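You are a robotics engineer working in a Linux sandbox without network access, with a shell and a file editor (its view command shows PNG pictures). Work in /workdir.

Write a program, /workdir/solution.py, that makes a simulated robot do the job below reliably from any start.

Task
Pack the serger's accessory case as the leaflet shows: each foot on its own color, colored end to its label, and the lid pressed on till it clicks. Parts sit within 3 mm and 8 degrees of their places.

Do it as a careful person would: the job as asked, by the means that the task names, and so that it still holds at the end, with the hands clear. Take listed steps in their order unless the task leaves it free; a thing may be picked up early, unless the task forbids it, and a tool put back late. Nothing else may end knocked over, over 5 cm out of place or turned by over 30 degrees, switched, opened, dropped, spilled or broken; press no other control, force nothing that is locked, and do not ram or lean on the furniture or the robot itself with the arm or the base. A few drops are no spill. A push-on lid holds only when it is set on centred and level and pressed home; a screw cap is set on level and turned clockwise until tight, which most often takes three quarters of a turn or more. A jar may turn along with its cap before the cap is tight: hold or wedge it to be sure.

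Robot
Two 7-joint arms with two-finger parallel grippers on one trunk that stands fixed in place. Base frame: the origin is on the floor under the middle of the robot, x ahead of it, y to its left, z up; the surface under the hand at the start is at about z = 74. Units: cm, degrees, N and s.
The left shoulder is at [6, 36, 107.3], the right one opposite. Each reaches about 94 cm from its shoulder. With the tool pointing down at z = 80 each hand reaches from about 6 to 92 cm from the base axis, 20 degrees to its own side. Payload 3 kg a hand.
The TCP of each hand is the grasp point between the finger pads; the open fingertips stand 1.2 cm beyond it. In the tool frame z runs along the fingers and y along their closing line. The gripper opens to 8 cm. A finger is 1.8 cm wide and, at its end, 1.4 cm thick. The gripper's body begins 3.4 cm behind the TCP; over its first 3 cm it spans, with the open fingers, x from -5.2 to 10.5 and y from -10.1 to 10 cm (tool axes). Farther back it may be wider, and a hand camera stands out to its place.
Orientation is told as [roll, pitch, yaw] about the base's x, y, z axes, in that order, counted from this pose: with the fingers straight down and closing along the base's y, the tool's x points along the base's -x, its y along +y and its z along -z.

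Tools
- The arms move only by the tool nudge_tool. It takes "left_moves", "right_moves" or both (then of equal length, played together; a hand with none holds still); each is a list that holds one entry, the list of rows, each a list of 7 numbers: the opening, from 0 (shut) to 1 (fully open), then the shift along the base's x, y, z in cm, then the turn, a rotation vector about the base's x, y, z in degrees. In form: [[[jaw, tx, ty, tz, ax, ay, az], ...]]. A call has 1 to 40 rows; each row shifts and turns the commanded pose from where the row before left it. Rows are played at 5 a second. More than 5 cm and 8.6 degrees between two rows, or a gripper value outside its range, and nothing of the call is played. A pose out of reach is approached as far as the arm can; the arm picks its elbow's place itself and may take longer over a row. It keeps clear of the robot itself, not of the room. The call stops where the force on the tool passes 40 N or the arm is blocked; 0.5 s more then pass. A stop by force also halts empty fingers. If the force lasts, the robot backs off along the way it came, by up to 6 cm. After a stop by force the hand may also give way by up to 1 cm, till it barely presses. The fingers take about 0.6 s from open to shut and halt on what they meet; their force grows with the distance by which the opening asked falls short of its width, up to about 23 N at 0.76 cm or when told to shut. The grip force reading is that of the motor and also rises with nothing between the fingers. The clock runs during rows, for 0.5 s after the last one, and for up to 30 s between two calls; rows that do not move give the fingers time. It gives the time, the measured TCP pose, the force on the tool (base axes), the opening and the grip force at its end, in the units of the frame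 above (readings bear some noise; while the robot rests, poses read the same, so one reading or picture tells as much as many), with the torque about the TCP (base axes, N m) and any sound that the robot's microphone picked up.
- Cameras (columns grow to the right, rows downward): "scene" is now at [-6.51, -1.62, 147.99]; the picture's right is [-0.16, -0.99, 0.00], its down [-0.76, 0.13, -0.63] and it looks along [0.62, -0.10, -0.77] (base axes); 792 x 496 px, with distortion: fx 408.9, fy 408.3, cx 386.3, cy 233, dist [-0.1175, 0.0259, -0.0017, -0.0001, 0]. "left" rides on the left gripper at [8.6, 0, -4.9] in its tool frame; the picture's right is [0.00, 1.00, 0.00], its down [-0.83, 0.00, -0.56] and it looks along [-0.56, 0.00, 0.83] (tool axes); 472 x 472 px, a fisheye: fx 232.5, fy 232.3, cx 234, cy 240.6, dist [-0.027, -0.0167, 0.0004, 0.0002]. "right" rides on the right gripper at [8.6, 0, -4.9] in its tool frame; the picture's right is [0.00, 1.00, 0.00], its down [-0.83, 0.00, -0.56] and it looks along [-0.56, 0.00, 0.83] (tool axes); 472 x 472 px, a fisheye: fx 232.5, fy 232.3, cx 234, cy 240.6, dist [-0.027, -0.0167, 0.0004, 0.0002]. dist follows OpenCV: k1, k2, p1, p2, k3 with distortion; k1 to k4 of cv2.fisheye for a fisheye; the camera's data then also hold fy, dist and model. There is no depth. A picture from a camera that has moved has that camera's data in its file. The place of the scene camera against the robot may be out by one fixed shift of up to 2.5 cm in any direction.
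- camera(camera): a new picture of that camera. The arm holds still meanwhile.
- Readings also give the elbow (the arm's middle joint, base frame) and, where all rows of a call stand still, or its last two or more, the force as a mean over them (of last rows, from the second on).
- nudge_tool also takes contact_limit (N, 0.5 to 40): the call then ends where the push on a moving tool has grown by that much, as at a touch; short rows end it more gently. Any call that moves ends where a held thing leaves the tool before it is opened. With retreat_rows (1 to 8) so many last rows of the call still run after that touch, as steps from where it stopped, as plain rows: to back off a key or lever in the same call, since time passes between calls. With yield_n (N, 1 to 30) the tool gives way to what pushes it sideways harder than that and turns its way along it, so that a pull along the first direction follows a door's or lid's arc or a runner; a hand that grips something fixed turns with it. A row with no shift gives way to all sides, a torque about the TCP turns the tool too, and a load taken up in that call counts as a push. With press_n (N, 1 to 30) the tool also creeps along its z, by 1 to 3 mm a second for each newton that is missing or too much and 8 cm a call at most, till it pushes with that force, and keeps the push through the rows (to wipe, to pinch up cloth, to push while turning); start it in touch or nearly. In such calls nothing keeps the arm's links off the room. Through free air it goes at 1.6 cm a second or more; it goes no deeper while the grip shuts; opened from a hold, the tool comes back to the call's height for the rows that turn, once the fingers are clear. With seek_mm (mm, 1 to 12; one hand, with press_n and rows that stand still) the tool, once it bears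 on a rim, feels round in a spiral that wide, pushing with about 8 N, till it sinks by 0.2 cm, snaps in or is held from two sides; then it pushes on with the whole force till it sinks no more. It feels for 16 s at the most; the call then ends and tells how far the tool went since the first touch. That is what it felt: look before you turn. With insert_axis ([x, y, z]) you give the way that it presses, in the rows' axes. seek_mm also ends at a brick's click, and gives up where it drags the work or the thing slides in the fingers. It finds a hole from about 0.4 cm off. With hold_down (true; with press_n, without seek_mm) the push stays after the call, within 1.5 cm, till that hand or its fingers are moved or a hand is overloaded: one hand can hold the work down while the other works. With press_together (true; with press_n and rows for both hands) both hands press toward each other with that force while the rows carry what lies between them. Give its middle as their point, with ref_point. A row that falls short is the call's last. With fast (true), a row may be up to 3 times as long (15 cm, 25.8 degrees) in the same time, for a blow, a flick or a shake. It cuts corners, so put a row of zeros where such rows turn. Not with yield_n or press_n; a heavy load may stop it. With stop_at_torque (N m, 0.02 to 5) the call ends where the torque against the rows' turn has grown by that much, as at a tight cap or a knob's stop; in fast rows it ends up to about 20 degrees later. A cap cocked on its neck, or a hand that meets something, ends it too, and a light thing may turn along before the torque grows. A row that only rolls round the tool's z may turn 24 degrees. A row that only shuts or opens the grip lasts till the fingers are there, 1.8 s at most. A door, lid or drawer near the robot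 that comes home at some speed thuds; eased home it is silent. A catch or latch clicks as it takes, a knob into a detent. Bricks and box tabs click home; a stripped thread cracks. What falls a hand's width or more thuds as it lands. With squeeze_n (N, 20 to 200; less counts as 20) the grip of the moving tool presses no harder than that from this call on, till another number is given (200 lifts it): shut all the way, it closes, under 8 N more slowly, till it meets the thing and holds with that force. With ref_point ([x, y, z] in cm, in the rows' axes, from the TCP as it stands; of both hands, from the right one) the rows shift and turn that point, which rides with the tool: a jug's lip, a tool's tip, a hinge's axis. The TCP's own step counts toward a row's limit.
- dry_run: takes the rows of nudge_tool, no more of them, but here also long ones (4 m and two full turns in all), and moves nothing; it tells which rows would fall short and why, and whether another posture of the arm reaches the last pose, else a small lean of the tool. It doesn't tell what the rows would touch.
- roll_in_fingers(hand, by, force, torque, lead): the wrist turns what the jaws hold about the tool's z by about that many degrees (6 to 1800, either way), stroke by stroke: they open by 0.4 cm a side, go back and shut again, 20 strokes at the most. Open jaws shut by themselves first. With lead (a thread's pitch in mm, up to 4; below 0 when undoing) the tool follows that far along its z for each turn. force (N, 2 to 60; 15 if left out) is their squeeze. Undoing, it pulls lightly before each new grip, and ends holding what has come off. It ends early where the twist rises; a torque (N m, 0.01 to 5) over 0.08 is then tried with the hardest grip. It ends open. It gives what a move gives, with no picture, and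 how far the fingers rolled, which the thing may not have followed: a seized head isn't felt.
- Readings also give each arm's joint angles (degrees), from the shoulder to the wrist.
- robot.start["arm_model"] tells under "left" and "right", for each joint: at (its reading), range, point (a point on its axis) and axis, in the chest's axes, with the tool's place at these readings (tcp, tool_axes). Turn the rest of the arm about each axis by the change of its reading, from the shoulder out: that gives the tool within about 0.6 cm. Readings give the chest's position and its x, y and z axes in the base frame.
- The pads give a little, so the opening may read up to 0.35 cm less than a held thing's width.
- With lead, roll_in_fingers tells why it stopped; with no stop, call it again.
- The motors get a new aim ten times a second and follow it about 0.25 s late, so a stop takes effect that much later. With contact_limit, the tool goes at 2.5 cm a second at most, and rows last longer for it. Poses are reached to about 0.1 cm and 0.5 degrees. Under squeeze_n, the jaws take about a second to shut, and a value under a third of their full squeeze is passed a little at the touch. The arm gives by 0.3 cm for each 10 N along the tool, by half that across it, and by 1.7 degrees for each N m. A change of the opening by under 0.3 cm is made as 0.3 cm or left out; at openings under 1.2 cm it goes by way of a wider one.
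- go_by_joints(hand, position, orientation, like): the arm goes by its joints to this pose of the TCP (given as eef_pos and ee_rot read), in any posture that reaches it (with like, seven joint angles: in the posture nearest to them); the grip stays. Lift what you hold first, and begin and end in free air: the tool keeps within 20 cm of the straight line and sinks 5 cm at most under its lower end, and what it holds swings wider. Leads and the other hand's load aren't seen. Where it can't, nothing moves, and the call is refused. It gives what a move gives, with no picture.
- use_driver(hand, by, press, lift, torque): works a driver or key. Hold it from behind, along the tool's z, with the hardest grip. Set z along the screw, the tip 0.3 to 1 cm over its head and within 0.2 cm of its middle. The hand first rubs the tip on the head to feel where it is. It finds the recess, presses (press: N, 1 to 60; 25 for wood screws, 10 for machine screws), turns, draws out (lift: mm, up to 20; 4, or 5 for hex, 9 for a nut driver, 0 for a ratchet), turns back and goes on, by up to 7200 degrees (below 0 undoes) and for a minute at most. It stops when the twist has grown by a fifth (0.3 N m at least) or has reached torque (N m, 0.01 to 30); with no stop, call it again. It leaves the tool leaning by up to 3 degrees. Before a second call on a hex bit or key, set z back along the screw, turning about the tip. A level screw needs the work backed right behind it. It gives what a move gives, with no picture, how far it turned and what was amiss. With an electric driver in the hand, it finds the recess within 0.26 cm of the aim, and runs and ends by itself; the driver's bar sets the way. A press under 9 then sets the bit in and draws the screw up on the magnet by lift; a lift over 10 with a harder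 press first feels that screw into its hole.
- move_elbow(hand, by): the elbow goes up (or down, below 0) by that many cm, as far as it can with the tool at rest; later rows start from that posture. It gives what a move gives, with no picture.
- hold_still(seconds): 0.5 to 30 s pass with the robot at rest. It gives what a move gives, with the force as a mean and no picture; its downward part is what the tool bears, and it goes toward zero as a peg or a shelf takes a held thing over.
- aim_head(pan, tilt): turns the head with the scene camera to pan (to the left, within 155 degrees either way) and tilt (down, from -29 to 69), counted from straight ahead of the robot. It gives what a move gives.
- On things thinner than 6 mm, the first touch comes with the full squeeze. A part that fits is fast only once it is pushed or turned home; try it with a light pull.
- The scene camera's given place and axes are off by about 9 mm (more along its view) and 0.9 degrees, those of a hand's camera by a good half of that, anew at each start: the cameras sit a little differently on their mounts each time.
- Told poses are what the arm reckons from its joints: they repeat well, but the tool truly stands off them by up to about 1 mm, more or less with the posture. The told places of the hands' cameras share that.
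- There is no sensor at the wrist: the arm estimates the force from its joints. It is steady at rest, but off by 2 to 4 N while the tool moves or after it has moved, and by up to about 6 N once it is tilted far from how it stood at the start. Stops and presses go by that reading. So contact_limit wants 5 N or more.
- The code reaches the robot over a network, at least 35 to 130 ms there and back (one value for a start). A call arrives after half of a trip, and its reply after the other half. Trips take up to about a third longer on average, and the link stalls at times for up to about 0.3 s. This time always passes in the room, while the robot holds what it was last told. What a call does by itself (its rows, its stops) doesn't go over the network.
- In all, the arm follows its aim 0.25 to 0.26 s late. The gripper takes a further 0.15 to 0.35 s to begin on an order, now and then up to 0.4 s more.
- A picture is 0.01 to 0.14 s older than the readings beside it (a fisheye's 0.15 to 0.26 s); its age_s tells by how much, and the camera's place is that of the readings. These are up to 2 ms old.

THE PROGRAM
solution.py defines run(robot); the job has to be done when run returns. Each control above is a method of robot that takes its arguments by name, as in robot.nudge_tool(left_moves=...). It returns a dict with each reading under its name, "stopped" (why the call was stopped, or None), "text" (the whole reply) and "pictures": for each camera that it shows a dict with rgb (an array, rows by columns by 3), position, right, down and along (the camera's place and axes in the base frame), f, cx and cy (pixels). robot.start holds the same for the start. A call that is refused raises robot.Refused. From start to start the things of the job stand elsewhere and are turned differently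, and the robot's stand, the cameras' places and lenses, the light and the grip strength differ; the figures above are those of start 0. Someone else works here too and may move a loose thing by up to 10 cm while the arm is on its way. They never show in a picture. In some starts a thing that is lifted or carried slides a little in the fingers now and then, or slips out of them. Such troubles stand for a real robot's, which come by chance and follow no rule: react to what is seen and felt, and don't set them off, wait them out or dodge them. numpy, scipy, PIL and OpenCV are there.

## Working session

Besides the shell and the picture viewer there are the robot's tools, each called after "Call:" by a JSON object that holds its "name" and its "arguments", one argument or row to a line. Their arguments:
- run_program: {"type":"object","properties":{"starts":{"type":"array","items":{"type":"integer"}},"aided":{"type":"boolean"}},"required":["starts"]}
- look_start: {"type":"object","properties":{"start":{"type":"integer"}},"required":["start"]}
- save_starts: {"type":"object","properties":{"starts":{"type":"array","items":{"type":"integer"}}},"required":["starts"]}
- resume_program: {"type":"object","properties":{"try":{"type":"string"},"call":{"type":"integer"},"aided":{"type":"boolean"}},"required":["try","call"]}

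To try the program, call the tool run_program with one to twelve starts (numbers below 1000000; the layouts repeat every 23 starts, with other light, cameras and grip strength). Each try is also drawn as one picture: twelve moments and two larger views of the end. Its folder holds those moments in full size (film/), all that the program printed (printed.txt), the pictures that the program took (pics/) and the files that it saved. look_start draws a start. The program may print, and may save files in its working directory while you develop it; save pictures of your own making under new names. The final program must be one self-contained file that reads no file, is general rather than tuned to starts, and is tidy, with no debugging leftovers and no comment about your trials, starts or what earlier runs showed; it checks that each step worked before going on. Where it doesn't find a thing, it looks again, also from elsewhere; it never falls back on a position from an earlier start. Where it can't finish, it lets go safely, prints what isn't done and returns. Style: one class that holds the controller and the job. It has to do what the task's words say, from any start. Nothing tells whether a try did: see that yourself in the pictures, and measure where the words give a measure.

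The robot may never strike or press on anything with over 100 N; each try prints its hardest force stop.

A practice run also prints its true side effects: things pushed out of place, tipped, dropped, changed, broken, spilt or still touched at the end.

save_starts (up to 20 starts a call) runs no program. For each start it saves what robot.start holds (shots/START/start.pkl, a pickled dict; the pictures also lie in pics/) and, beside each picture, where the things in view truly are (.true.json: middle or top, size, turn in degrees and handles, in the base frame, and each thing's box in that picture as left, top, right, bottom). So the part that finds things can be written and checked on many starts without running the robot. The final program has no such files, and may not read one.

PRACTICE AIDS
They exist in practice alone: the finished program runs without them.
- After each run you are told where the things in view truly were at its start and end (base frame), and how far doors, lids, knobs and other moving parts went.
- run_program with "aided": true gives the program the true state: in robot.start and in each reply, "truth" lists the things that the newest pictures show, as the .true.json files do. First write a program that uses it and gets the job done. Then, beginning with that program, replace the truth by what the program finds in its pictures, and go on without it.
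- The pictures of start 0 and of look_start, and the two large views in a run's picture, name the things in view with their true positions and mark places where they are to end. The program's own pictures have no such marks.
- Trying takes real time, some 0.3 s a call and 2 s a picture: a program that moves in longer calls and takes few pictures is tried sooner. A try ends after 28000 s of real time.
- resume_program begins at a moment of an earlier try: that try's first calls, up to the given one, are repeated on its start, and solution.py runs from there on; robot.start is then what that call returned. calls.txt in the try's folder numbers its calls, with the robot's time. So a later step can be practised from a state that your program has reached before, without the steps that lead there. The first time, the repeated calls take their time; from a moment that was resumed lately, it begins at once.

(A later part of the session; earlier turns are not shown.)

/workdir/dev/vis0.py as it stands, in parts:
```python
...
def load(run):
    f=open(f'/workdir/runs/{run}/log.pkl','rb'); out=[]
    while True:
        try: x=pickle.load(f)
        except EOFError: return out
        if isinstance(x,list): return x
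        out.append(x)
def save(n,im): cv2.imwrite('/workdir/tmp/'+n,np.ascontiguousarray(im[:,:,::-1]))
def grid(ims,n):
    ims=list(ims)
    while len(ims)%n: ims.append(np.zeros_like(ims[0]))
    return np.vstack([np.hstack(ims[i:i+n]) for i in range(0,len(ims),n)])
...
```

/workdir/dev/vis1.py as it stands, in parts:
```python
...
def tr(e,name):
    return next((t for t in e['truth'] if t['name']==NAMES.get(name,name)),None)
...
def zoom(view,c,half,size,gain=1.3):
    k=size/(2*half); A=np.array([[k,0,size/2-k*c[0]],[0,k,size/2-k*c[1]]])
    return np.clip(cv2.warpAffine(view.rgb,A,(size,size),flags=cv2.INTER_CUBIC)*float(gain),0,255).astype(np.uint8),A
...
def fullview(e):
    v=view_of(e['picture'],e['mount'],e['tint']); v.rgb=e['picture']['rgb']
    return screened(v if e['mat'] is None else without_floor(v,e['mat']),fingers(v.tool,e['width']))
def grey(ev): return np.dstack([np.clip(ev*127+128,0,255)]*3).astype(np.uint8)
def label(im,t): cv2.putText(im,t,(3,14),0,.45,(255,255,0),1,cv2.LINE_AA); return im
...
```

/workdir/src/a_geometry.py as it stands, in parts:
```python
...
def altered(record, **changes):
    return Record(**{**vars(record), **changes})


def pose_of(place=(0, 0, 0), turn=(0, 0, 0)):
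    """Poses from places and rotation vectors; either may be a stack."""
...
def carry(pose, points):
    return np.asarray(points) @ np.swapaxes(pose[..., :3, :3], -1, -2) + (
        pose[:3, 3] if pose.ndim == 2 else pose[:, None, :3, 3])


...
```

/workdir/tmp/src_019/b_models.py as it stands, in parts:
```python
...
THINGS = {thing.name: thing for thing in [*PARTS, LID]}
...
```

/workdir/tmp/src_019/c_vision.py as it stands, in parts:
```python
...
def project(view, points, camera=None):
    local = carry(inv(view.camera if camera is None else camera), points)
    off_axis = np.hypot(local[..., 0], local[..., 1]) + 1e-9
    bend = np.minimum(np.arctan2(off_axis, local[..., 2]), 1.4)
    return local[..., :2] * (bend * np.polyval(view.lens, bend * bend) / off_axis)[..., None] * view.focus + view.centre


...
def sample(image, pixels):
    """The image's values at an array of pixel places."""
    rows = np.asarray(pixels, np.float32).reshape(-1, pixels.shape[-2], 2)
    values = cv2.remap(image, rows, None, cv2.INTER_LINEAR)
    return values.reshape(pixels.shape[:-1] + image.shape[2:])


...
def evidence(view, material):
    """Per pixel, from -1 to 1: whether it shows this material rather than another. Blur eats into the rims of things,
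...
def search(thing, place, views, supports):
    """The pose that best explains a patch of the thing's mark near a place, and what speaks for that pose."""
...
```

```bash
cd /workdir && cat > dev/slips.py <<'EOF'
import glob,re,sys
for f in sorted(glob.glob('/workdir/runs/0*_start*/trace.txt')):
    if int(f.split('/')[3][:3])<int(sys.argv[1]): continue
    L=open(f).read().split('\n'); thing=None
    for i,l in enumerate(L):
        if l.startswith('-- '): thing=l[3:].rsplit(' failures',1)[0]
        if 'slipped' in l and 'TROUBLE' in l:
            chaos=any('DROP' in x for x in L[i-2:i])
            nxt=next((x for x in L[i:] if ('note '+thing in x or 'check_seat '+thing in x) and 'tilt' in x),'')
            prev=next((x for x in L[i-1::-1] if ' pick ' in x),'')
            m=re.search(r'tilt [\d.]+/(\d+)',nxt); at=re.search(r'at (\[[^\]]*\])',nxt); w=re.search(r' w ([-\d.]+)',nxt)
            print(f.split('/')[3],'CHAOS' if chaos else 'real ',thing.ljust(16),l.split()[5][:-1].ljust(8),'dcall',int(l.split()[0])-int(prev.split()[0]) if prev else '?','dt',int(l.split()[1][:-1])-int(prev.split()[1][:-1]) if prev else '?','tilt',m and m.group(1),at and at.group(1),w and w.group(1))
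EOF
python3 dev/slips.py 17
```

```text
017_start13 real  needle inserter  travel   dcall 1 dt 2 tilt 180 [78.2 31.9 74.9] 5.4
017_start4 real  piping foot      pick     dcall ? dt ? tilt 0 [58.8 29.4 74. ] 2.5
017_start4 real  thimble          travel   dcall 1 dt 2 tilt 0 [ 71.6 -17.3  76.9] 3.2
017_start4 real  needle case      travel   dcall 1 dt 6 tilt 90 [54.8  1.7 74. ] 8.1
017_start4 real  looper brush     travel   dcall 1 dt 2 tilt 0 [53.9  3.6 74. ] 9.4
018_start3 real  beading foot     travel   dcall 1 dt 2 tilt 0 [64.7 15.4 74.9] 4.7
018_start3 real  lid              pick     dcall 36 dt 68 tilt 5 [ 70.4 -37.2  74.9] 33.4
018_start4 real  cording foot     travel   dcall 1 dt 2 tilt 0 [72.7  7.6 74.9] 5.3
018_start4 real  ruffle foot      travel   dcall 1 dt 1 tilt 0 [82.3 14.4 74.9] 5.5
018_start4 real  thimble          travel   dcall 1 dt 4 tilt 0 [55.1  5.2 74. ] 2.3
018_start8 real  ruffle foot      pick     dcall 17 dt 29 tilt 90 [58.5 -5.4 77.8] 2.3
019_start13 real  needle inserter  glide    dcall 3 dt 12 tilt 4 None None
019_start15 real  cording foot     travel   dcall 1 dt 3 tilt 0 [64.2 32.  74.9] 4.4
019_start15 real  needle case      travel   dcall 1 dt 3 tilt 0 [63.7  4.5 76.9] 10.3
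019_start17 real  ruffle foot      travel   dcall 1 dt 3 tilt 90 [46.1 13.3 74.9] 4.0
019_start17 real  ruffle foot      travel   dcall 1 dt 6 tilt 0 [45.7 16.4 74. ] 3.8
019_start17 real  needle inserter  travel   dcall 1 dt 3 tilt 0 [68.3 42.7 74. ] 8.9
019_start20 real  ruffle foot      travel   dcall 1 dt 4 tilt None None None
019_start9 real  piping foot      travel   dcall 1 dt 2 tilt 0 [61.3 20.7 74.9] 3.4
021_start46 real  cording foot     glide    dcall 25 dt 42 tilt 0 [54.5 20.2 74.9] 5.2
021_start54 real  elastic foot     glide    dcall 6 dt 8 tilt 0 None None
021_start54 real  beading foot     travel   dcall 1 dt 2 tilt 90 [57.3 37.8 76.1] 3.8
021_start54 real  looper brush     glide    dcall 3 dt 6 tilt 0 None None
021_start54 real  lid              travel   dcall 1 dt 1 tilt 7 [61.2 -8.3 77. ] 6.1
021_start57 real  beading foot     travel   dcall 1 dt 3 tilt 0 [57.9 -5.8 76.9] 1.0
021_start65 real  elastic foot     travel   dcall 1 dt 4 tilt 17 [58.  15.  76.9] 4.6
021_start65 real  ruffle foot      glide    dcall 3 dt 6 tilt 0 None None
021_start66 real  thimble          glide    dcall 25 dt 38 tilt 0 [80.5  9.7 74.9] 2.8
023_start49 CHAOS cording foot     travel   dcall 2 dt 4 tilt 0 [58.  15.9 74.9] 4.7
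023_start49 CHAOS cording foot     travel   dcall 2 dt 5 tilt 90 [ 60.7 -12.1  76.9] -0.4
023_start49 CHAOS needle inserter  travel   dcall 2 dt 4 tilt 0 [66.6 26.  74.9] 10.4
023_start49 CHAOS lid              travel   dcall 2 dt 4 tilt None None None
023_start50 CHAOS piping foot      travel   dcall 2 dt 3 tilt 0 [67.1 16.7 74.9] 2.0
023_start50 CHAOS piping foot      travel   dcall 2 dt 4 tilt 180 [68.  -9.4 78.4] -0.5
023_start50 CHAOS elastic foot     travel   dcall 2 dt 9 tilt 0 [68.4 -2.3 76.9] 2.8
023_start50 CHAOS blind hem foot   travel   dcall 2 dt 3 tilt 0 [82.1 19.1 74.9] 5.0
023_start50 real  ruffle foot      travel   dcall 1 dt 2 tilt 0 [78.8  7.  74.9] 4.8
023_start50 CHAOS ruffle foot      travel   dcall 2 dt 3 tilt 0 [72.4 -6.7 76.9] 2.5
023_start50 CHAOS ruffle foot      travel   dcall 2 dt 4 tilt 0 [54.9 -3.1 74. ] 5.5
023_start50 real  beading foot     glide    dcall 27 dt 60 tilt 13 [93.  23.6 74.6] 3.7
023_start50 real  beading foot     travel   dcall 1 dt 1 tilt 0 [55.   7.9 74. ] 3.5
023_start50 real  piping foot      glide    dcall 481 dt 992 tilt 180 [68.5 -9.8 78.4] 1.8
023_start53 CHAOS ruffle foot      travel   dcall 2 dt 8 tilt 90 [49.4 12.7 74.9] 4.2
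023_start53 CHAOS ruffle foot      travel   dcall 2 dt 4 tilt 0 [50.3 -2.3 74. ] 4.7
023_start53 CHAOS ruffle foot      travel   dcall 2 dt 2 tilt 0 [52.1 -3.3 74. ] 4.6
023_start53 real  beading foot     glide    dcall 27 dt 50 tilt 0 [68.6 33.8 75. ] 4.5
023_start53 CHAOS thimble          travel   dcall 2 dt 5 tilt 96 [40.9  0.5 75. ] 2.9
023_start53 CHAOS thimble          travel   dcall 2 dt 3 tilt 96 [43.8 -4.6 75. ] 2.9
023_start53 CHAOS needle case      travel   dcall 2 dt 3 tilt 0 [76.8  3.7 74.9] 10.2
023_start53 real  lid              glide    dcall 45 dt 73 tilt 0 [ 71.2 -28.2  74.9] 32.7
023_start55 CHAOS blind hem foot   travel   dcall 2 dt 3 tilt 0 [57.2 12.3 74.9] 4.4
023_start55 CHAOS cording foot     travel   dcall 2 dt 4 tilt 0 [64.2 24.1 74.9] 4.7
023_start55 real  beading foot     travel   dcall 1 dt 2 tilt 0 [73.6 23.3 74.9] 4.3
023_start55 CHAOS thimble          travel   dcall 2 dt 4 tilt 96 [63.8 22.2 75.9] 2.6
023_start55 CHAOS thimble          travel   dcall 2 dt 4 tilt 0 [64.  24.1 74.9] 2.1
023_start55 CHAOS thimble          travel   dcall 2 dt 6 tilt 0 [62.9 -3.1 76.9] 2.7
023_start55 real  thimble          glide    dcall 18 dt 27 tilt 96 [46.7 -8.3 75. ] 3.2
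023_start55 CHAOS thimble          travel   dcall 2 dt 3 tilt 169 None None
023_start58 real  piping foot      travel   dcall 1 dt 2 tilt 0 [68.9 21.8 74.9] 4.2
023_start58 CHAOS piping foot      travel   dcall 2 dt 4 tilt 180 [74.1  0.3 78.4] 1.2
023_start58 CHAOS elastic foot     travel   dcall 38 dt 49 tilt 0 [58.1 -3.5 74. ] 5.0
023_start58 CHAOS elastic foot     travel   dcall 2 dt 4 tilt 0 None None
023_start58 CHAOS ruffle foot      travel   dcall 2 dt 4 tilt 90 [66.2 27.1 75.8] 3.6
023_start58 CHAOS ruffle foot      travel   dcall 2 dt 4 tilt 0 [66.2 28.8 74.9] 4.9
023_start58 CHAOS needle case      travel   dcall 2 dt 4 tilt 90 [67.4  6.1 76.9] 8.3
023_start58 real  oil bottle       glide    dcall 3 dt 7 tilt 0 None None
023_start58 real  looper brush     glide    dcall 40 dt 94 tilt 90 [94.9 30.4 75.9] 9.6
023_start59 CHAOS elastic foot     travel   dcall 2 dt 3 tilt 0 [63.7 36.  74.9] 4.9
023_start59 CHAOS beading foot     travel   dcall 2 dt 7 tilt 90 [46.5  9.5 74.9] 2.9
023_start59 CHAOS beading foot     travel   dcall 2 dt 4 tilt 0 [46.6  9.1 74. ] 3.8
023_start59 CHAOS looper brush     travel   dcall 2 dt 4 tilt 0 [76.5 17.3 74.9] 12.7
023_start59 CHAOS looper brush     travel   dcall 2 dt 4 tilt 22 [74.2 10.9 76.7] 6.1
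023_start59 CHAOS lid              travel   dcall 2 dt 4 tilt 9 [65.2 -7.9 77. ] 9.7
023_start61 CHAOS piping foot      travel   dcall 2 dt 5 tilt 0 [60.7 13.4 76.9] 4.2
023_start61 CHAOS ruffle foot      travel   dcall 2 dt 3 tilt 0 [63.3 21.5 74.9] 5.2
023_start61 CHAOS beading foot     travel   dcall 2 dt 2 tilt 180 [70.3 12.1 76.6] 1.7
023_start61 CHAOS beading foot     travel   dcall 2 dt 3 tilt 90 [64.1 28.2 75.8] 3.6
023_start61 CHAOS needle case      travel   dcall 2 dt 4 tilt 6 [62.6  3.  76.9] 8.9
023_start61 CHAOS oil bottle       travel   dcall 2 dt 6 tilt 0 [67.4 19.7 74.9] 11.0
023_start68 CHAOS blind hem foot   travel   dcall 2 dt 3 tilt 0 [62.2 23.9 74.9] 4.6
023_start68 CHAOS blind hem foot   travel   dcall 2 dt 3 tilt 0 [59.3 19.5 74.9] 4.5
023_start68 CHAOS needle inserter  travel   dcall 2 dt 3 tilt 0 [64.3 41.5 74.9] 8.6
```

```bash
cd /workdir && sed -n 560,690p runs/023_start50/trace.txt | grep -v " note \(lid\|looper\|oil\|needle case\|piping\|elastic\|blind\|cording\|ruffle\|beading\|thimble\)" | cut -c1-190; echo; grep -n -A14 "^-- needle inserter" runs/018_start4/trace.txt | cut -c1-190 | head -60
```

```text
1057  2116s l note needle inserter w -1.5 at [89.5 12.4 74.9] err [ 0.04  0.03 -0.04] dyaw 0.2 tilt 0.0/0 (0.0s)
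1057  2116s l sight needle inserter NOT THERE (1.2s)
1059  2119s l note needle inserter None (0.0s)
1061  2121s l find_case_again  (5.8s)
      joints left [ -8. -30.   2. 156.   1.  53.  -7.] -> [ -4. -29.  -2. 156.  -1.  54.  -5.] [0.01 0.02 0.02] [0.1, 0.1, 0.1] None
1085  2162s r note needle inserter w 0.5 at [89.5 12.6 74.9] err [-0.08 -0.05 -0.01] dyaw -0.2 tilt 0.0/0 (0.0s)
1085  2162s r survey mat [76.04 -9.74 73.99] leaflet [105.07 -12.31  73.99] true [104.9, -12.2, 87.3] (18.9s)
1085  2162s r hunt  (24.8s)
-- needle inserter failures 0
1089  2186s r check_seat needle inserter False err [ 28.29 -13.31   1.5 ] dyaw 40.7 tilt 0.0/0 distinct True off [  0.1  -0.2   0.4 -24.6   2.2  -0. ] (0.1s)
1090  2186s r choose_plan RELOC ax0 skew 2 pitch 0 roll -0 open 8.0/6.8 str 64.8 tw 62 -> [52.  0.] pitch -24 tw 89 (0.8s)
      shut 0.0
1094  2196s r TROUBLE in pick: it does not sit in the fingers as it should
-- needle inserter failures 1
1097  2199s r find_case_again  (5.2s)
1101  2210s r check_seat needle inserter False err [ 28.39 -13.28   1.5 ] dyaw 40.7 tilt 0.0/0 distinct True off [-0.   0.4 -0.3 24.7 -0.3 -0.2] (0.2s)
1102  2210s r choose_plan SLIDE at [0.61 1.55 2.1 ] by [-3.51 -9.36] pitch -0 str 65.3 (9.3s)
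1105  2227s r press to -0.20: z -0.20 F 1.9 (0.0s)
-- needle inserter failures 1
1108  2233s r choose_plan RELOC ax1 skew 10 pitch 14 roll -14 open 3.6/1.2 str 56.0 tw -28 -> [52.  0.] pitch 15 tw -3 (0.8s)
1112  2241s r sight needle inserter NOT THERE (1.2s)
1114  2243s r note needle inserter None (0.0s)
1116  2245s r find_case_again  (6.5s)
      joints right [-18. -27.  -8. 153.  -4.  53. -22.] -> [ -7. -28. -18. 153. -10.  54. -17.] [ 0.04 -0.01  0.05] [0.1, 0.1, -0.1] None
1140  2288s l note needle inserter w 0.6 at [89.5 12.6 74.9] err [-0.06 -0.03 -0.03] dyaw -0.6 tilt 0.0/0 (0.0s)
1140  2288s l survey mat [76.   -9.72 73.97] leaflet [105.05 -12.31  73.95] true [104.9, -12.2, 87.3] (19.4s)
1140  2288s l hunt  (26.1s)
-- needle inserter failures 1
      joints left [-12. -29.   5. 156.   3.  54.  -9.] -> [ -4. -29.  -2. 156.  -1.  54.  -5.] [-0.02  0.01 -0.  ] [-0.1, 0.0, 0.0] None
1146  2320s r check_seat needle inserter False err [ 28.34 -13.28   1.5 ] dyaw 40.7 tilt 0.0/0 distinct True off [ 0.1  0.2 -0.5  8.7  0.9 -0.3] (0.1s)
1146  2320s r choose_plan NO PLAN (23.8s)
1146  2320s r TROUBLE in attempt: there is no way to grip it
-- needle inserter failures 2
1148  2346s r find_case_again  (5.0s)
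      joints right [-20. -27.  -5. 154.  -3.  52. -23.] -> [ -8. -28. -17. 154. -10.  54. -18.] [-0.   -0.03  0.07] [-0.1, -0.2, 0.1] None
1172  2387s l note needle inserter w 1.2 at [89.5 12.6 74.9] err [-0.07 -0.07 -0.02] dyaw -0.5 tilt 0.0/0 (0.0s)
1172  2387s l survey mat [75.97 -9.74 73.98] leaflet [105.05 -12.31  74.  ] true [104.9, -12.2, 87.3] (19.9s)
1174  2407s l find_case_again  (5.0s)
      joints left [ -5. -30.  -1. 156.  -1.  54.  -6.] -> [ -5. -29.  -1. 156.  -1.  53.  -6.] [ 0.01 -0.   -0.04] [0.1, 0.1, -0.1] None
1198  2447s r note needle inserter w 1.8 at [89.5 12.6 74.9] err [-0.03 -0.07 -0.01] dyaw -0.3 tilt 0.0/0 (0.0s)
1198  2447s r survey mat [76.   -9.74 73.99] leaflet [105.1  -12.36  74.01] true [104.9, -12.2, 87.3] (21.5s)
1198  2447s r hunt  (26.5s)
-- needle inserter failures 2
      joints right [ -8. -28. -17. 154. -10.  53. -17.] -> [ -8. -28. -17. 154. -10.  54. -18.] [-0.01 -0.04  0.  ] [-0.1, 0.0, 0.1] None
1201  2474s l choose_plan RELOC ax1 skew 16 pitch 43 roll 0 open 7.8/1.2 str 71.1 tw -79 -> [46. 12.] pitch 43 tw -1 (0.7s)
1205  2485s l note needle inserter w -1.2 at [89.5 12.5 74.9] err [-0.01  0.03 -0.01] dyaw 0.1 tilt 0.0/0 (0.0s)
1205  2485s l sight needle inserter NOT THERE (1.1s)
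1207  2488s l note needle inserter None (0.0s)
1209  2490s l find_case_again  (5.1s)
      joints left [-13. -30.   7. 156.   4.  53.  -9.] -> [ -4. -29.  -2. 156.  -2.  54.  -5.] [-0.01 -0.02  0.04] [0.2, 0.1, 0.1] None
1233  2531s r note needle inserter w 0.1 at [89.5 12.6 74.9] err [-0.07 -0.05 -0.02] dyaw -0.6 tilt 0.0/0 (0.0s)
1233  2531s r survey mat [76.04 -9.74 73.98] leaflet [105.08 -12.32  73.99] true [104.9, -12.2, 87.3] (17.1s)
1233  2531s r hunt  (22.3s)
-- needle inserter failures 2
1237  2553s r check_seat needle inserter False err [ 28.31 -13.33   1.5 ] dyaw 40.7 tilt 0.0/0 distinct True off [  0.1  -0.2   0.4 -25.5   1.7  -0.1] (0.1s)
1238  2553s r choose_plan RELOC ax0 skew 2 pitch 0 roll -0 open 8.0/6.8 str 64.8 tw 63 -> [52.  0.] pitch -25 tw 89 (0.7s)
      shut 0.0
1242  2563s r TROUBLE in pick: it does not sit in the fingers as it should
-- needle inserter failures 3
1245  2566s r find_case_again  (4.4s)
1249  2576s r check_seat needle inserter False err [ 28.36 -13.3    1.5 ] dyaw 40.7 tilt 0.0/0 distinct True off [-0.   0.4 -0.3 25.1 -0.3 -0.2] (0.1s)
1250  2576s r choose_plan SLIDE at [0.61 1.56 2.09] by [-3.51 -9.36] pitch -0 str 65.3 (8.9s)
1253  2593s r press to -0.20: z -0.17 F 3.3 (0.0s)
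-- needle inserter failures 3
1256  2598s r choose_plan RELOC ax1 skew 18 pitch 5 roll -7 open 3.7/1.2 str 57.1 tw -36 -> [52.  0.] pitch 4 tw -6 (0.7s)
1260  2606s r sight needle inserter NOT THERE (1.2s)
1262  2609s r note needle inserter None (0.0s)
1264  2611s r find_case_again  (5.4s)
      joints right [-20. -26.  -6. 153.  -3.  53. -23.] -> [ -7. -28. -18. 153. -10.  54. -17.] [-0.01  0.01  0.02] [0.2, 0.1, 0.0] None
1288  2652s l note needle inserter w 1.5 at [89.5 12.6 74.9] err [-0.06 -0.04 -0.02] dyaw -0.5 tilt 0.0/0 (0.0s)
1288  2652s l survey mat [75.99 -9.75 73.98] leaflet [105.03 -12.24  73.97] true [104.9, -12.2, 87.3] (21.2s)
1288  2652s l hunt  (26.7s)
-- needle inserter failures 3
1289  2652s l choose_plan RELOC ax1 skew 19 pitch 44 roll 0 open 5.5/1.2 str 71.5 tw -82 -> [46. 12.] pitch 44 tw -1 (0.6s)
1293  2678s l sight needle inserter NOT THERE (1.1s)
1295  2681s l note needle inserter None (0.0s)
1297  2684s l find_case_again  (5.5s)
      joints left [-10. -30.   4. 156.   2.  53.  -8.] -> [ -5. -29.  -2. 156.  -1.  53.  -6.] [-0.01 -0.   -0.  ] [0.2, 0.0, -0.1] None
1321  2724s r note needle inserter w 0.2 at [89.5 12.6 74.9] err [-0.11 -0.04 -0.01] dyaw -0.6 tilt 0.0/0 (0.0s)
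1321  2724s r survey mat [76.05 -9.73 73.99] leaflet [105.09 -12.32  74.  ] true [104.9, -12.2, 87.3] (16.9s)
1321  2724s r hunt  (22.6s)
-- needle inserter failures 3
1325  2746s r check_seat needle inserter False err [ 28.31 -13.31   1.5 ] dyaw 40.7 tilt 0.0/0 distinct True off [  0.1  -0.2   0.4 -25.8   1.5  -0.1] (0.1s)
1326  2746s r choose_plan RELOC ax0 skew 2 pitch 1 roll 0 open 8.0/6.8 str 65.2 tw 60 -> [52.  0.] pitch -24 tw 89 (0.7s)
      shut 0.0
1330  2756s r TROUBLE in pick: it does not sit in the fingers as it should
-- looper brush failures 0
1333  2759s r find_case_again  (4.8s)
1334  2759s r choose_plan direct ax1 skew 0 pitch 10 roll 0 open 3.8/1.4 str 70.8 tw 153 -> [76. -4.] pitch 10 tw -18 (0.0s)
1339  2771s r choose_plan direct ax1 skew 0 pitch 10 roll 0 open 3.8/1.4 str 70.8 tw 152 -> [76. -4.] pitch 10 tw -18 (0.0s)
1342  2776s r choose_plan direct ax1 skew 0 pitch 10 roll 0 open 3.8/1.4 str 70.8 tw 152 -> [76. -4.] pitch 10 tw -18 (0.0s)
      shut 1.09
1346  2784s r pick width 1.09/1.44 (0.0s)
1348  2791s r measure_load held change [ 0.01  0.01 -0.   -0.    0.01 -0.  ] err [-0.14 -0.03 -0.13] dyaw -0.1 tilt 0.3/1; goal [ 0.13  0.05 -0.04 -0.21]; case err [-0.1 -0.1  0. ] dyaw -0.4
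1350  2795s r press to 0.20: z 0.29 F 3.3 (0.0s)
1351  2797s r press to -0.35: z 0.21 F 10.8 (0.0s)
1354  2801s r press to 0.20: z 0.23 F 3.5 (0.0s)
1355  2803s r press to -0.35: z 0.20 F 11.1 (0.0s)
1358  2806s r press to 0.20: z 0.15 F 1.9 (0.0s)
1359  2808s r press to -0.35: z -0.01 F 8.0 (0.0s)
1360  2810s r press to -0.06: z 0.01 F 5.2 (0.0s)

243:-- needle inserter failures 0
244- 531  1019s l choose_plan RELOC ax1 skew 33 pitch 40 roll 0 open 7.5/1.2 str 70.3 tw -98 -> [55. 12.] pitch 40 tw -16 (0.8s)
245- 535  1026s l note needle inserter w 3.7 at [90.  13.  76.2] err [-0.76  0.12 -0.1 ] dyaw -0.1 tilt 177.2/0 (0.0s)
246- 536  1026s l choose_plan RELOC ax1 skew 23 pitch 45 roll -0 open 4.6/2.3 str 71.0 tw -86 -> [55. 12.] pitch -27 tw -39 (0.8s)
247- 538  1032s l note needle inserter w 4.1 at [89.8 12.8 76.2] err [-0.5   0.12 -0.06] dyaw 1.0 tilt 180.0/0 (0.0s)
248- 539  1032s l choose_plan RELOC ax1 skew 32 pitch 45 roll 0 open 5.8/1.2 str 70.3 tw -95 -> [55. 12.] pitch -27 tw -39 (0.8s)
249- 543  1043s l pick width 1.14/1.20 (0.0s)
250- 547  1051s l set_down  (0.0s)
251:-- needle inserter failures 0
252- 548  1051s l choose_plan RELOC ax1 skew 0 pitch 44 roll -0 open 5.1/2.3 str 53.5 tw -15 -> [52. 12.] pitch -27 tw -112 (0.8s)
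253- 552  1058s l note needle inserter w 9.1 at [54.8  8.8 74. ] err [-0.02  0.07  0.  ] dyaw -0.9 tilt 0.0/0 (0.0s)
254- 554  1063s r choose_plan direct ax1 skew 0 pitch -0 roll 0 open 3.6/1.2 str 58.2 tw -5 -> [ 76. -16.] pitch 0 tw -28 (0.1s)
255:-- needle inserter failures 0
256- 555  1063s r choose_plan direct ax1 skew 0 pitch -0 roll 0 open 3.6/1.2 str 58.2 tw -5 -> [ 76. -16.] pitch 0 tw -28 (0.1s)
257- 559  1072s r note needle inserter w 9.5 at [54.8  8.7 74. ] err [0.09 0.06 0.  ] dyaw -0.9 tilt 0.0/0 (0.0s)
258- 560  1072s r choose_plan direct ax1 skew 0 pitch -0 roll 0 open 3.6/1.2 str 58.2 tw -5 -> [ 76. -16.] pitch 0 tw -28 (0.1s)
259- 562  1078s r note needle inserter w 8.8 at [54.8  8.7 74. ] err [0.09 0.06 0.  ] dyaw -0.9 tilt 0.0/0 (0.0s)
260- 563  1078s r choose_plan direct ax1 skew 0 pitch -0 roll 0 open 3.6/1.2 str 58.2 tw -5 -> [ 76. -16.] pitch 0 tw -28 (0.1s)
261- 567  1088s r pick width 1.12/1.20 (0.0s)
262- 569  1091s r measure_load held change [-0.   -0.04  0.01 -0.   -0.01 -0.01] err [ 0.05  0.04 -0.01] dyaw -0.0 tilt 0.2/0; goal [ 0.11  0.12  0.   -0.02]; case err [-0.19  0.03 -0.01] dy
263- 571  1095s r press to 0.20: z 0.52 F 4.7 (0.0s)
264- 574  1099s r press to 0.20: z 0.21 F 0.1 (0.0s)
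265- 575  1101s r press to -0.60: z 0.02 F 10.9 (0.0s)
266- 576  1103s r press to -0.03: z 0.02 F 0.2 (0.0s)
267- 582  1110s r is_seated needle inserter True err [ 0.21  0.02 -0.01] dyaw -0.2 tilt 0.0/0 sharp 0.54 miss 0.14 (0.2s)
268--- looper brush failures 0
269- 583  1110s r choose_plan direct ax1 skew 0 pitch 10 roll 0 open 3.8/1.4 str 70.8 tw 152 -> [76. -4.] pitch 10 tw -18 (0.0s)
```

```bash
cd /workdir && cat dev/vis0.py | head -30 && cat > tmp/i1.py <<'EOF'
exec(open('/workdir/dev/vis1.py').read())
L=load('023_start50')
th=THINGS['needle inserter']
ims=[]
for c in (1055,1057,1203,1205):
    e=next(x for x in L if x['call']>=c); v=fullview(e); t=tr(e,'needle inserter')
    if not t: continue
    p=project(v,np.array([t['centre']]))[0]
    im,A=zoom(v,p,70,380,1.0); ims.append(label(im,str(e['call'])))
    v2=altered(v,rgb=grey(evidence(v,'black'))); ims.append(zoom(v2,p,70,380,1)[0])
    pose=pose_of((89.5,12.5,74.9),Z*t['yaw']); px=project(v,carry(pose,th.model.skin[th.model.skin[:,2]>1.2]))
    col=sample(v.colour,px); print(e['call'],np.median(col,0),col.std(0),e['tint'])
    px=project(v,carry(pose,np.array([(x,y,0) for x in np.linspace(-4,4,9) for y in (-2.2,2.2)]))); col=sample(v.colour,px); print('   ground',np.median(col,0),col.std(0))
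save(grid(ims,4),'i1.png')
EOF
OMP_NUM_THREADS=1 python3 tmp/i1.py
```

```text
import glob,pickle,time,sys
for _f in sorted(glob.glob('/workdir/src/[a-e]_*.py')): exec(compile(open(_f).read(),_f,'exec'))
np.set_printoptions(precision=3,suppress=True,linewidth=170)
def load(run):
    f=open(f'/workdir/runs/{run}/log.pkl','rb'); out=[]
    while True:
        try: x=pickle.load(f)
        except EOFError: return out
        if isinstance(x,list): return x
        out.append(x)
def save(n,im): cv2.imwrite('/workdir/tmp/'+n,np.ascontiguousarray(im[:,:,::-1]))
def grid(ims,n):
    ims=list(ims)
    while len(ims)%n: ims.append(np.zeros_like(ims[0]))
    return np.vstack([np.hstack(ims[i:i+n]) for i in range(0,len(ims),n)])
def tool_pose(r,h):
    p=np.eye(4); p[:3,:3]=Rotation.from_euler('xyz',r[h+'_ee_rot'],degrees=True).as_matrix()@np.diag([-1.,1,-1]); p[:3,3]=r[h+'_eef_pos']; return p
def truth_pose(t): return pose_of([*t['centre'][:2],t['foot_top_z'][0]],[0,0,t['yaw']])
def truths(L):
    T={}
    for l in L:
        for t in l[2]['truth']: T.setdefault(t['name'],t)
    return T
def crop(view,centre,half,size,model=None,pose=None,found=False,gain=1):
    """magnified picture around a point with the model's visible edges"""
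    c=project(view,np.array([centre]))[0]; k=size/(2*half)
    A=np.array([[k,0,size/2-k*c[0]],[0,k,size/2-k*c[1]]]); im=cv2.warpAffine(view.rgb,A,(size,size),flags=cv2.INTER_CUBIC)
    im=np.clip(im*float(gain),0,255).astype(np.uint8)
    if model is not None:
        e=find_edges(model,pose,view,2)
1055 [-0.019  0.062  4.523] [0.043 0.041 0.45 ] [ 0.034 -0.1  ]
   ground [-0.228 -0.038  4.779] [0.162 0.082 0.27 ]
1057 [-0.013  0.066  4.283] [0.054 0.044 0.466] [ 0.034 -0.1  ]
   ground [-0.265 -0.056  4.573] [0.181 0.081 0.388]
1203 [-0.019  0.064  4.476] [0.04  0.041 0.455] [ 0.034 -0.1  ]
   ground [-0.22  -0.039  4.704] [0.161 0.083 0.273]
1205 [-0.013  0.065  4.275] [0.052 0.046 0.466] [ 0.034 -0.1  ]
   ground [-0.253 -0.065  4.572] [0.182 0.078 0.406]Traceback (most recent call last):
  File "/workdir/tmp/i1.py", line 14, in <module>
    save(grid(ims,4),'i1.png')
    ~~~~^^^^^^^^^^^^^^^^^^^^^^
  File "<string>", line 11, in save
numpy._core._exceptions._UFuncNoLoopError: ufunc 'add' did not contain a loop with signature matching types (dtype('<U13'), dtype('uint8')) -> None
```

```bash
cd /workdir && sed -i "s/save(grid(ims,4),'i1.png')/save('i1.png',grid(ims,4))/" tmp/i1.py && OMP_NUM_THREADS=1 python3 tmp/i1.py >/dev/null
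```

```text
(no output)
```

View /workdir/tmp/i1.png

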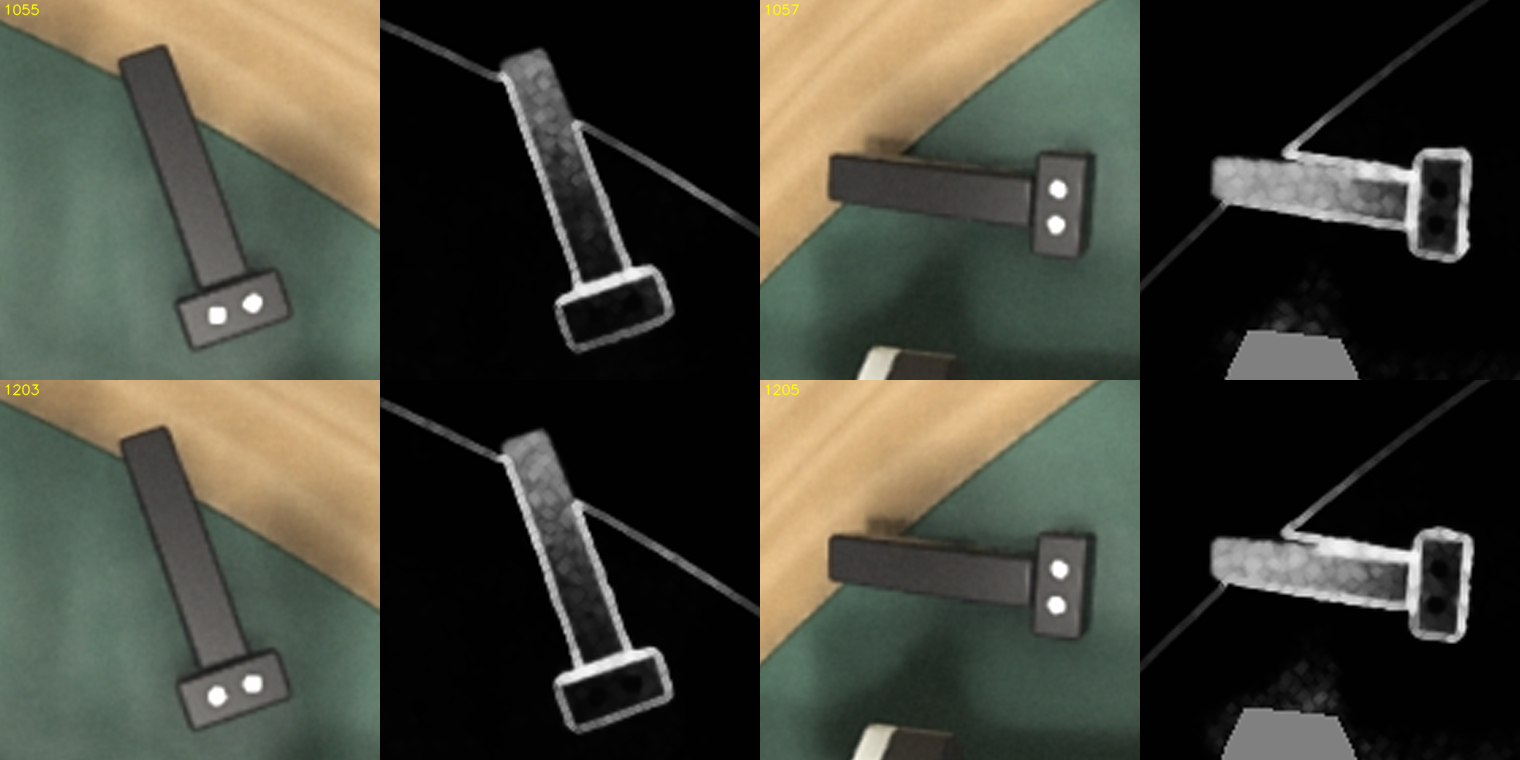

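```bash
cd /workdir && cat dev/bench.py; echo ------; cat dev/bench2.py; ls runs; du -sh runs; df -h /workdir | tail -1
```

```text
"""survey benchmark: python3 dev/bench.py [-a] runs..."""
exec(open('/workdir/dev/vis1.py').read())
from multiprocessing import Pool
import os
cv2.setNumThreads(1)
DATA=['017_start%d'%s for s in (1,4,7,9,10,11,13,22)]+['011_start0','011_start2']
def err(thing,pose,t):
    e=(carry(pose,(thing.model.low*(1,1,0)+thing.model.high)/2)-t['centre'])@pose_of(turn=Z*heading(pose[:3,0]))[:3,:3]
    dy=(heading(pose[:3,0])-t['yaw']-(90 if 'foot' in thing.name else 0)+180)%360-180
    if len(thing.spins)>1: dy=(dy+90)%180-90
    if thing.name=='thimble' or t['tilt']>45: dy=0
    return e,dy,angle(pose[:3,2],Z),t['tilt']
def bad(x): return abs(x[0]).max()>.3 or abs(x[1])>4 or abs(x[2]-x[3])>6
def show(x): return 'err %s dyaw %.1f tilt %.0f/%d'%(x[0].round(2),*x[1:])
def do(run):
    L=load(run); out=[]
    for s in surveys(L)[:2]:
        if len(s)<len(SURVEY): continue
        p=packer(L[s[0]]); views=[fullview(L[i]) for i in s]; t0=time.time()
        T={t['name']:t for i in s for t in L[i]['truth']}
        p.mat=find_mat(views,p.mat[:3,3]); p.leaflet=find_leaflet(views,p.mat); p.poses={}
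        out.append('%s call %d mat %s leaflet %s %s'%(run,L[s[0]]['call'],p.mat[:2,3].round(1),p.leaflet is not None and carry(p.leaflet,X*9.65)[:2].round(1),T.get('accessory case leaflet',{}).get('centre')))
        line=[]
        for th in sorted(THINGS.values(),key=lambda th:-th.model.high[0]):
            if th.name in p.packed: continue
            vs=[p.cleared(v,th) for v in views]
            g=spot(th,vs,p.mat,p.supports()); t=T.get(NAMES.get(th.name,th.name))
            if g is None: out.append('   %s NONE'%th.name); continue
            ag=agreement(th.model,g.pose,nearest_views(vs,g.pose[:3,3],2)); p.note(th,g)
            x=err(th,g.pose,t) if t else None
            h=None
            if '-a' in sys.argv and x and not bad(x):
                big=shape(box('x',th.model.high[0]+.5,th.model.high[1]+.5,(-.3,th.model.high[2]+.5)),spacing=5)
                v2=[screened(v,[(big,g.pose)]) for v in vs]; h=spot(th,v2,p.mat,p.supports())
            line.append('%s %.1f/%.2f'%(th.name[:8],g.worth,ag)+(' [%.1f/%.2f]'%(h.worth,agreement(th.model,h.pose,nearest_views(v2,h.pose[:3,3],2))) if h else ''))
            if x and bad(x): out.append('   %s w %.1f %s'%(th.name,g.worth,show(x)))
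        out.append('   '+'; '.join(line)+' (%.0fs)'%(time.time()-t0))
    return '\n'.join(out)
if __name__=='__main__':
    runs=[a for a in sys.argv[1:] if a[0]!='-'] or DATA
    with Pool(2) as p:
        for r in p.imap(do,runs): print(r,flush=True)
------
"""approach benchmark"""
exec(open('/workdir/dev/bench.py').read().split("def do(")[0])
def approaches(L):
    out=[];i=0
    while i<len(L)-1:
        a,b=L[i],L[i+1]
        if a['where'][0]=='approach' and b['where'][0]=='approach' and a['thing']==b['thing'] and a['hand']==b['hand'] and b['call']-a['call']<=4: out.append((a,b)); i+=2
        else: i+=1
    return out
ONLY=[a[2:] for a in sys.argv[1:] if a.startswith('--')]
def do(run):
    L=load(run); out=[]; rows=[]
    for a,b in approaches(L):
        th=THINGS[a['thing']]
        if ONLY and not any(o in th.name for o in ONLY): continue
        p=packer(a); va,vb=fullview(a),fullview(b); ta,tb=tr(a,th.name),tr(b,th.name)
        if not ta: continue
        got=[]; note=p.note
        p.note=lambda t,g:(got.append(g),note(t,g))[1]
        shifted=not tb or norm(np.subtract(ta['centre'],tb['centre']))>.3
        ok1=p.sight(th,[va]); x1=err(th,p.poses[th.name],ta)
        ok2=ok1 and p.sight(th,[va,vb]); x=err(th,p.poses[th.name],ta)
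        oncase=(abs(carry(inv(a['case']),ta['centre'])[:2])<(13,8.5)).all()
        if ok2==shifted or (ok2 and bad(x)): out.append('%s %d %s ok %s %s moved %s%s w %s | %s | %s'%(run[4:],a['call'],th.name,ok1,ok2,shifted,' ONCASE'*int(oncase),np.round([g.worth for g in got],1),show(x1),show(x)))
        if ok2 and not shifted: rows.append((th.name,ta['tilt'],*x[0],*x[1:3],got[-1].worth,oncase))
    return '\n'.join(out),rows
if __name__=='__main__':
    runs=[a for a in sys.argv[1:] if a[0]!='-'] or DATA; R=[]
    with Pool(2) as p:
        for r,rows in p.imap(do,runs):
            R+=rows
            if r: print(r,flush=True)
    for n in THINGS:
        x=np.array([r[2:8] for r in R if r[0]==n and r[1]<2 and not r[8]])
        if len(x): print('%-16s %2d mean %s sd %s minw %.1f'%(n,len(x),x.mean(0).round(2),x.std(0).round(2),x[:,5].min()))
002_start1
004_start0
005_start0
006_start0
006_start13
006_start4
006_start7
006_start9
007_start0
008_start0
009_start1
009_start12
009_start16
009_start2
009_start20
009_start22
009_start4
009_start6
009_start8
009_start9
010_start0
011_start0
011_start2
012_start0
013_start0
014_start0
015_start0
016_start0
016_start2
016_start3
016_start5
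017_start1
017_start10
017_start11
017_start13
017_start22
017_start4
017_start7
017_start9
018_start0
018_start1
018_start10
018_start2
018_start3
018_start4
018_start5
018_start6
018_start7
018_start8
019_start12
019_start13
019_start14
019_start15
019_start16
019_start17
019_start18
019_start19
019_start20
019_start21
019_start22
019_start9
020_start12
021_start46
021_start47
021_start48
021_start51
021_start52
021_start54
021_start56
021_start57
021_start65
021_start66
022_start46
023_start49
023_start50
023_start53
023_start55
023_start58
023_start59
023_start61
023_start68
12G	runs
/dev/vda        252G   15G   68G  18% /
```

```bash
cd /workdir && cat > dev/worths.py <<'EOF'
import glob,re,sys,numpy as np,collections
W=collections.defaultdict(lambda: collections.defaultdict(list)); F=collections.defaultdict(list)
for f in sorted(glob.glob('/workdir/runs/0*_start*/trace.txt')):
    run=f.split('/')[3]
    if int(run[:3])<int(sys.argv[1]): continue
    for l in open(f):
        m=re.search(r'note (.*?) w ([-\d.]+) at \[(.*?)\] err \[(.*?)\] dyaw ([-\d.]+) tilt ([\d.]+)/(\d+)',l)
        if not m: continue
        e=np.array(m.group(4).split(),float)
        if np.linalg.norm(e)<1.2: W[m.group(1),min(int(m.group(7))//45,3)][run].append(float(m.group(2)))
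        else: F[m.group(1)].append((float(m.group(2)),run[1:3]+'/'+run[9:]))
for k in sorted(W):
    x=sorted((min(v),r[1:3]+'/'+r[9:]) for r,v in W[k].items())
    print(k,len(x),'median %.1f'%np.median([np.median(v) for v in W[k].values()]),x[:5])
print('false')
for k in F: print(k,sorted(F[k],reverse=True)[:6])
EOF
python3 dev/worths.py 19
```

```text
('beading foot', 0) 29 median 4.0 [(1.0, '21/57'), (2.6, '23/50'), (2.8, '19/17'), (2.8, '23/55'), (3.0, '23/68')]
('beading foot', 2) 4 median 3.3 [(2.9, '23/59'), (3.0, '21/54'), (3.1, '23/61'), (3.5, '19/13')]
('beading foot', 3) 1 median 1.6 [(1.6, '23/61')]
('blind hem foot', 0) 29 median 3.5 [(1.2, '23/68'), (2.3, '21/52'), (2.4, '19/22'), (2.5, '19/12'), (2.6, '19/18')]
('blind hem foot', 2) 1 median 3.4 [(2.8, '21/65')]
('cording foot', 0) 29 median 4.1 [(2.5, '19/20'), (2.5, '19/21'), (2.6, '19/22'), (2.9, '23/68'), (3.1, '19/14')]
('cording foot', 2) 1 median 0.8 [(0.8, '23/49')]
('elastic foot', 0) 29 median 4.5 [(2.6, '23/50'), (2.8, '19/20'), (3.0, '19/15'), (3.1, '23/61'), (3.7, '21/47')]
('lid', 0) 30 median 32.2 [(8.3, '23/59'), (24.9, '19/18'), (24.9, '23/50'), (25.5, '19/13'), (26.1, '22/46')]
('looper brush', 0) 30 median 10.1 [(6.1, '23/59'), (6.3, '19/14'), (6.9, '19/17'), (6.9, '19/22'), (7.0, '23/58')]
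('looper brush', 2) 1 median 8.7 [(8.6, '23/58')]
('needle case', 0) 29 median 9.7 [(6.6, '23/50'), (6.9, '23/58'), (7.0, '21/52'), (8.0, '23/53'), (8.1, '19/9')]
('needle case', 2) 1 median 8.4 [(7.3, '23/58')]
('needle inserter', 0) 29 median 8.9 [(-1.5, '23/50'), (4.1, '23/58'), (5.3, '23/53'), (5.4, '19/18'), (6.3, '19/22')]
('oil bottle', 0) 29 median 10.7 [(4.9, '21/57'), (7.9, '21/48'), (8.2, '21/52'), (8.4, '19/17'), (8.5, '23/59')]
('oil bottle', 2) 1 median 6.7 [(6.2, '23/50')]
('piping foot', 0) 29 median 3.4 [(1.6, '23/68'), (2.0, '19/16'), (2.0, '23/50'), (2.1, '23/58'), (2.4, '19/12')]
('piping foot', 2) 1 median 2.9 [(2.0, '21/47')]
('piping foot', 3) 2 median 0.9 [(-1.0, '23/50'), (0.3, '23/58')]
('ruffle foot', 0) 29 median 4.4 [(2.5, '23/50'), (3.0, '21/51'), (3.1, '19/12'), (3.1, '19/17'), (3.2, '21/65')]
('ruffle foot', 2) 4 median 3.7 [(3.2, '23/53'), (3.4, '19/17'), (3.6, '23/58'), (3.7, '21/54')]
('thimble', 0) 29 median 2.7 [(2.0, '19/18'), (2.0, '21/47'), (2.0, '21/65'), (2.0, '23/59'), (2.1, '19/13')]
('thimble', 2) 3 median 3.1 [(2.6, '23/55'), (2.9, '19/9'), (2.9, '23/53')]
false
lid [(6.1, '21/54')]
cording foot [(-0.4, '23/49'), (-0.4, '23/49'), (-1.6, '23/49'), (-1.6, '23/49'), (-1.8, '23/49')]
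piping foot [(0.2, '23/50'), (0.1, '23/50'), (0.1, '23/50'), (0.1, '23/50'), (0.1, '23/50'), (0.1, '23/50')]
looper brush [(9.6, '23/58'), (8.1, '23/58'), (6.6, '23/55')]
```

```bash
cd /workdir && cat > tmp/i2.py <<'EOF'
exec(open('/workdir/dev/vis1.py').read())
ims=[]
for run,name,calls in [('023_start50','piping foot',(173,175,182,219)),('023_start58','piping foot',(192,194,197,238)),('023_start61','beading foot',None),('023_start49','cording foot',(172,176,200,240))]:
    L=load(run); th=THINGS[name]
    if calls is None: calls=[e['call'] for e in L if tr(e,name) and tr(e,name)['tilt']>150 and e['where'][0]!='survey'][:4]
    for c in calls:
        e=next(x for x in L if x['call']>=c and tr(x,name)); v=fullview(e); t=tr(e,name)
        p=project(v,np.array([t['centre']]))[0]
        im,A=zoom(v,p,60,300,1.1); ims.append(label(im,run[4:]+' '+str(e['call'])+' '+e['where'][0]))
    while len(ims)%4: ims.append(0*ims[0])
save('i2.png',grid(ims,4))
EOF
OMP_NUM_THREADS=1 python3 tmp/i2.py
```

```text
(no output)
```

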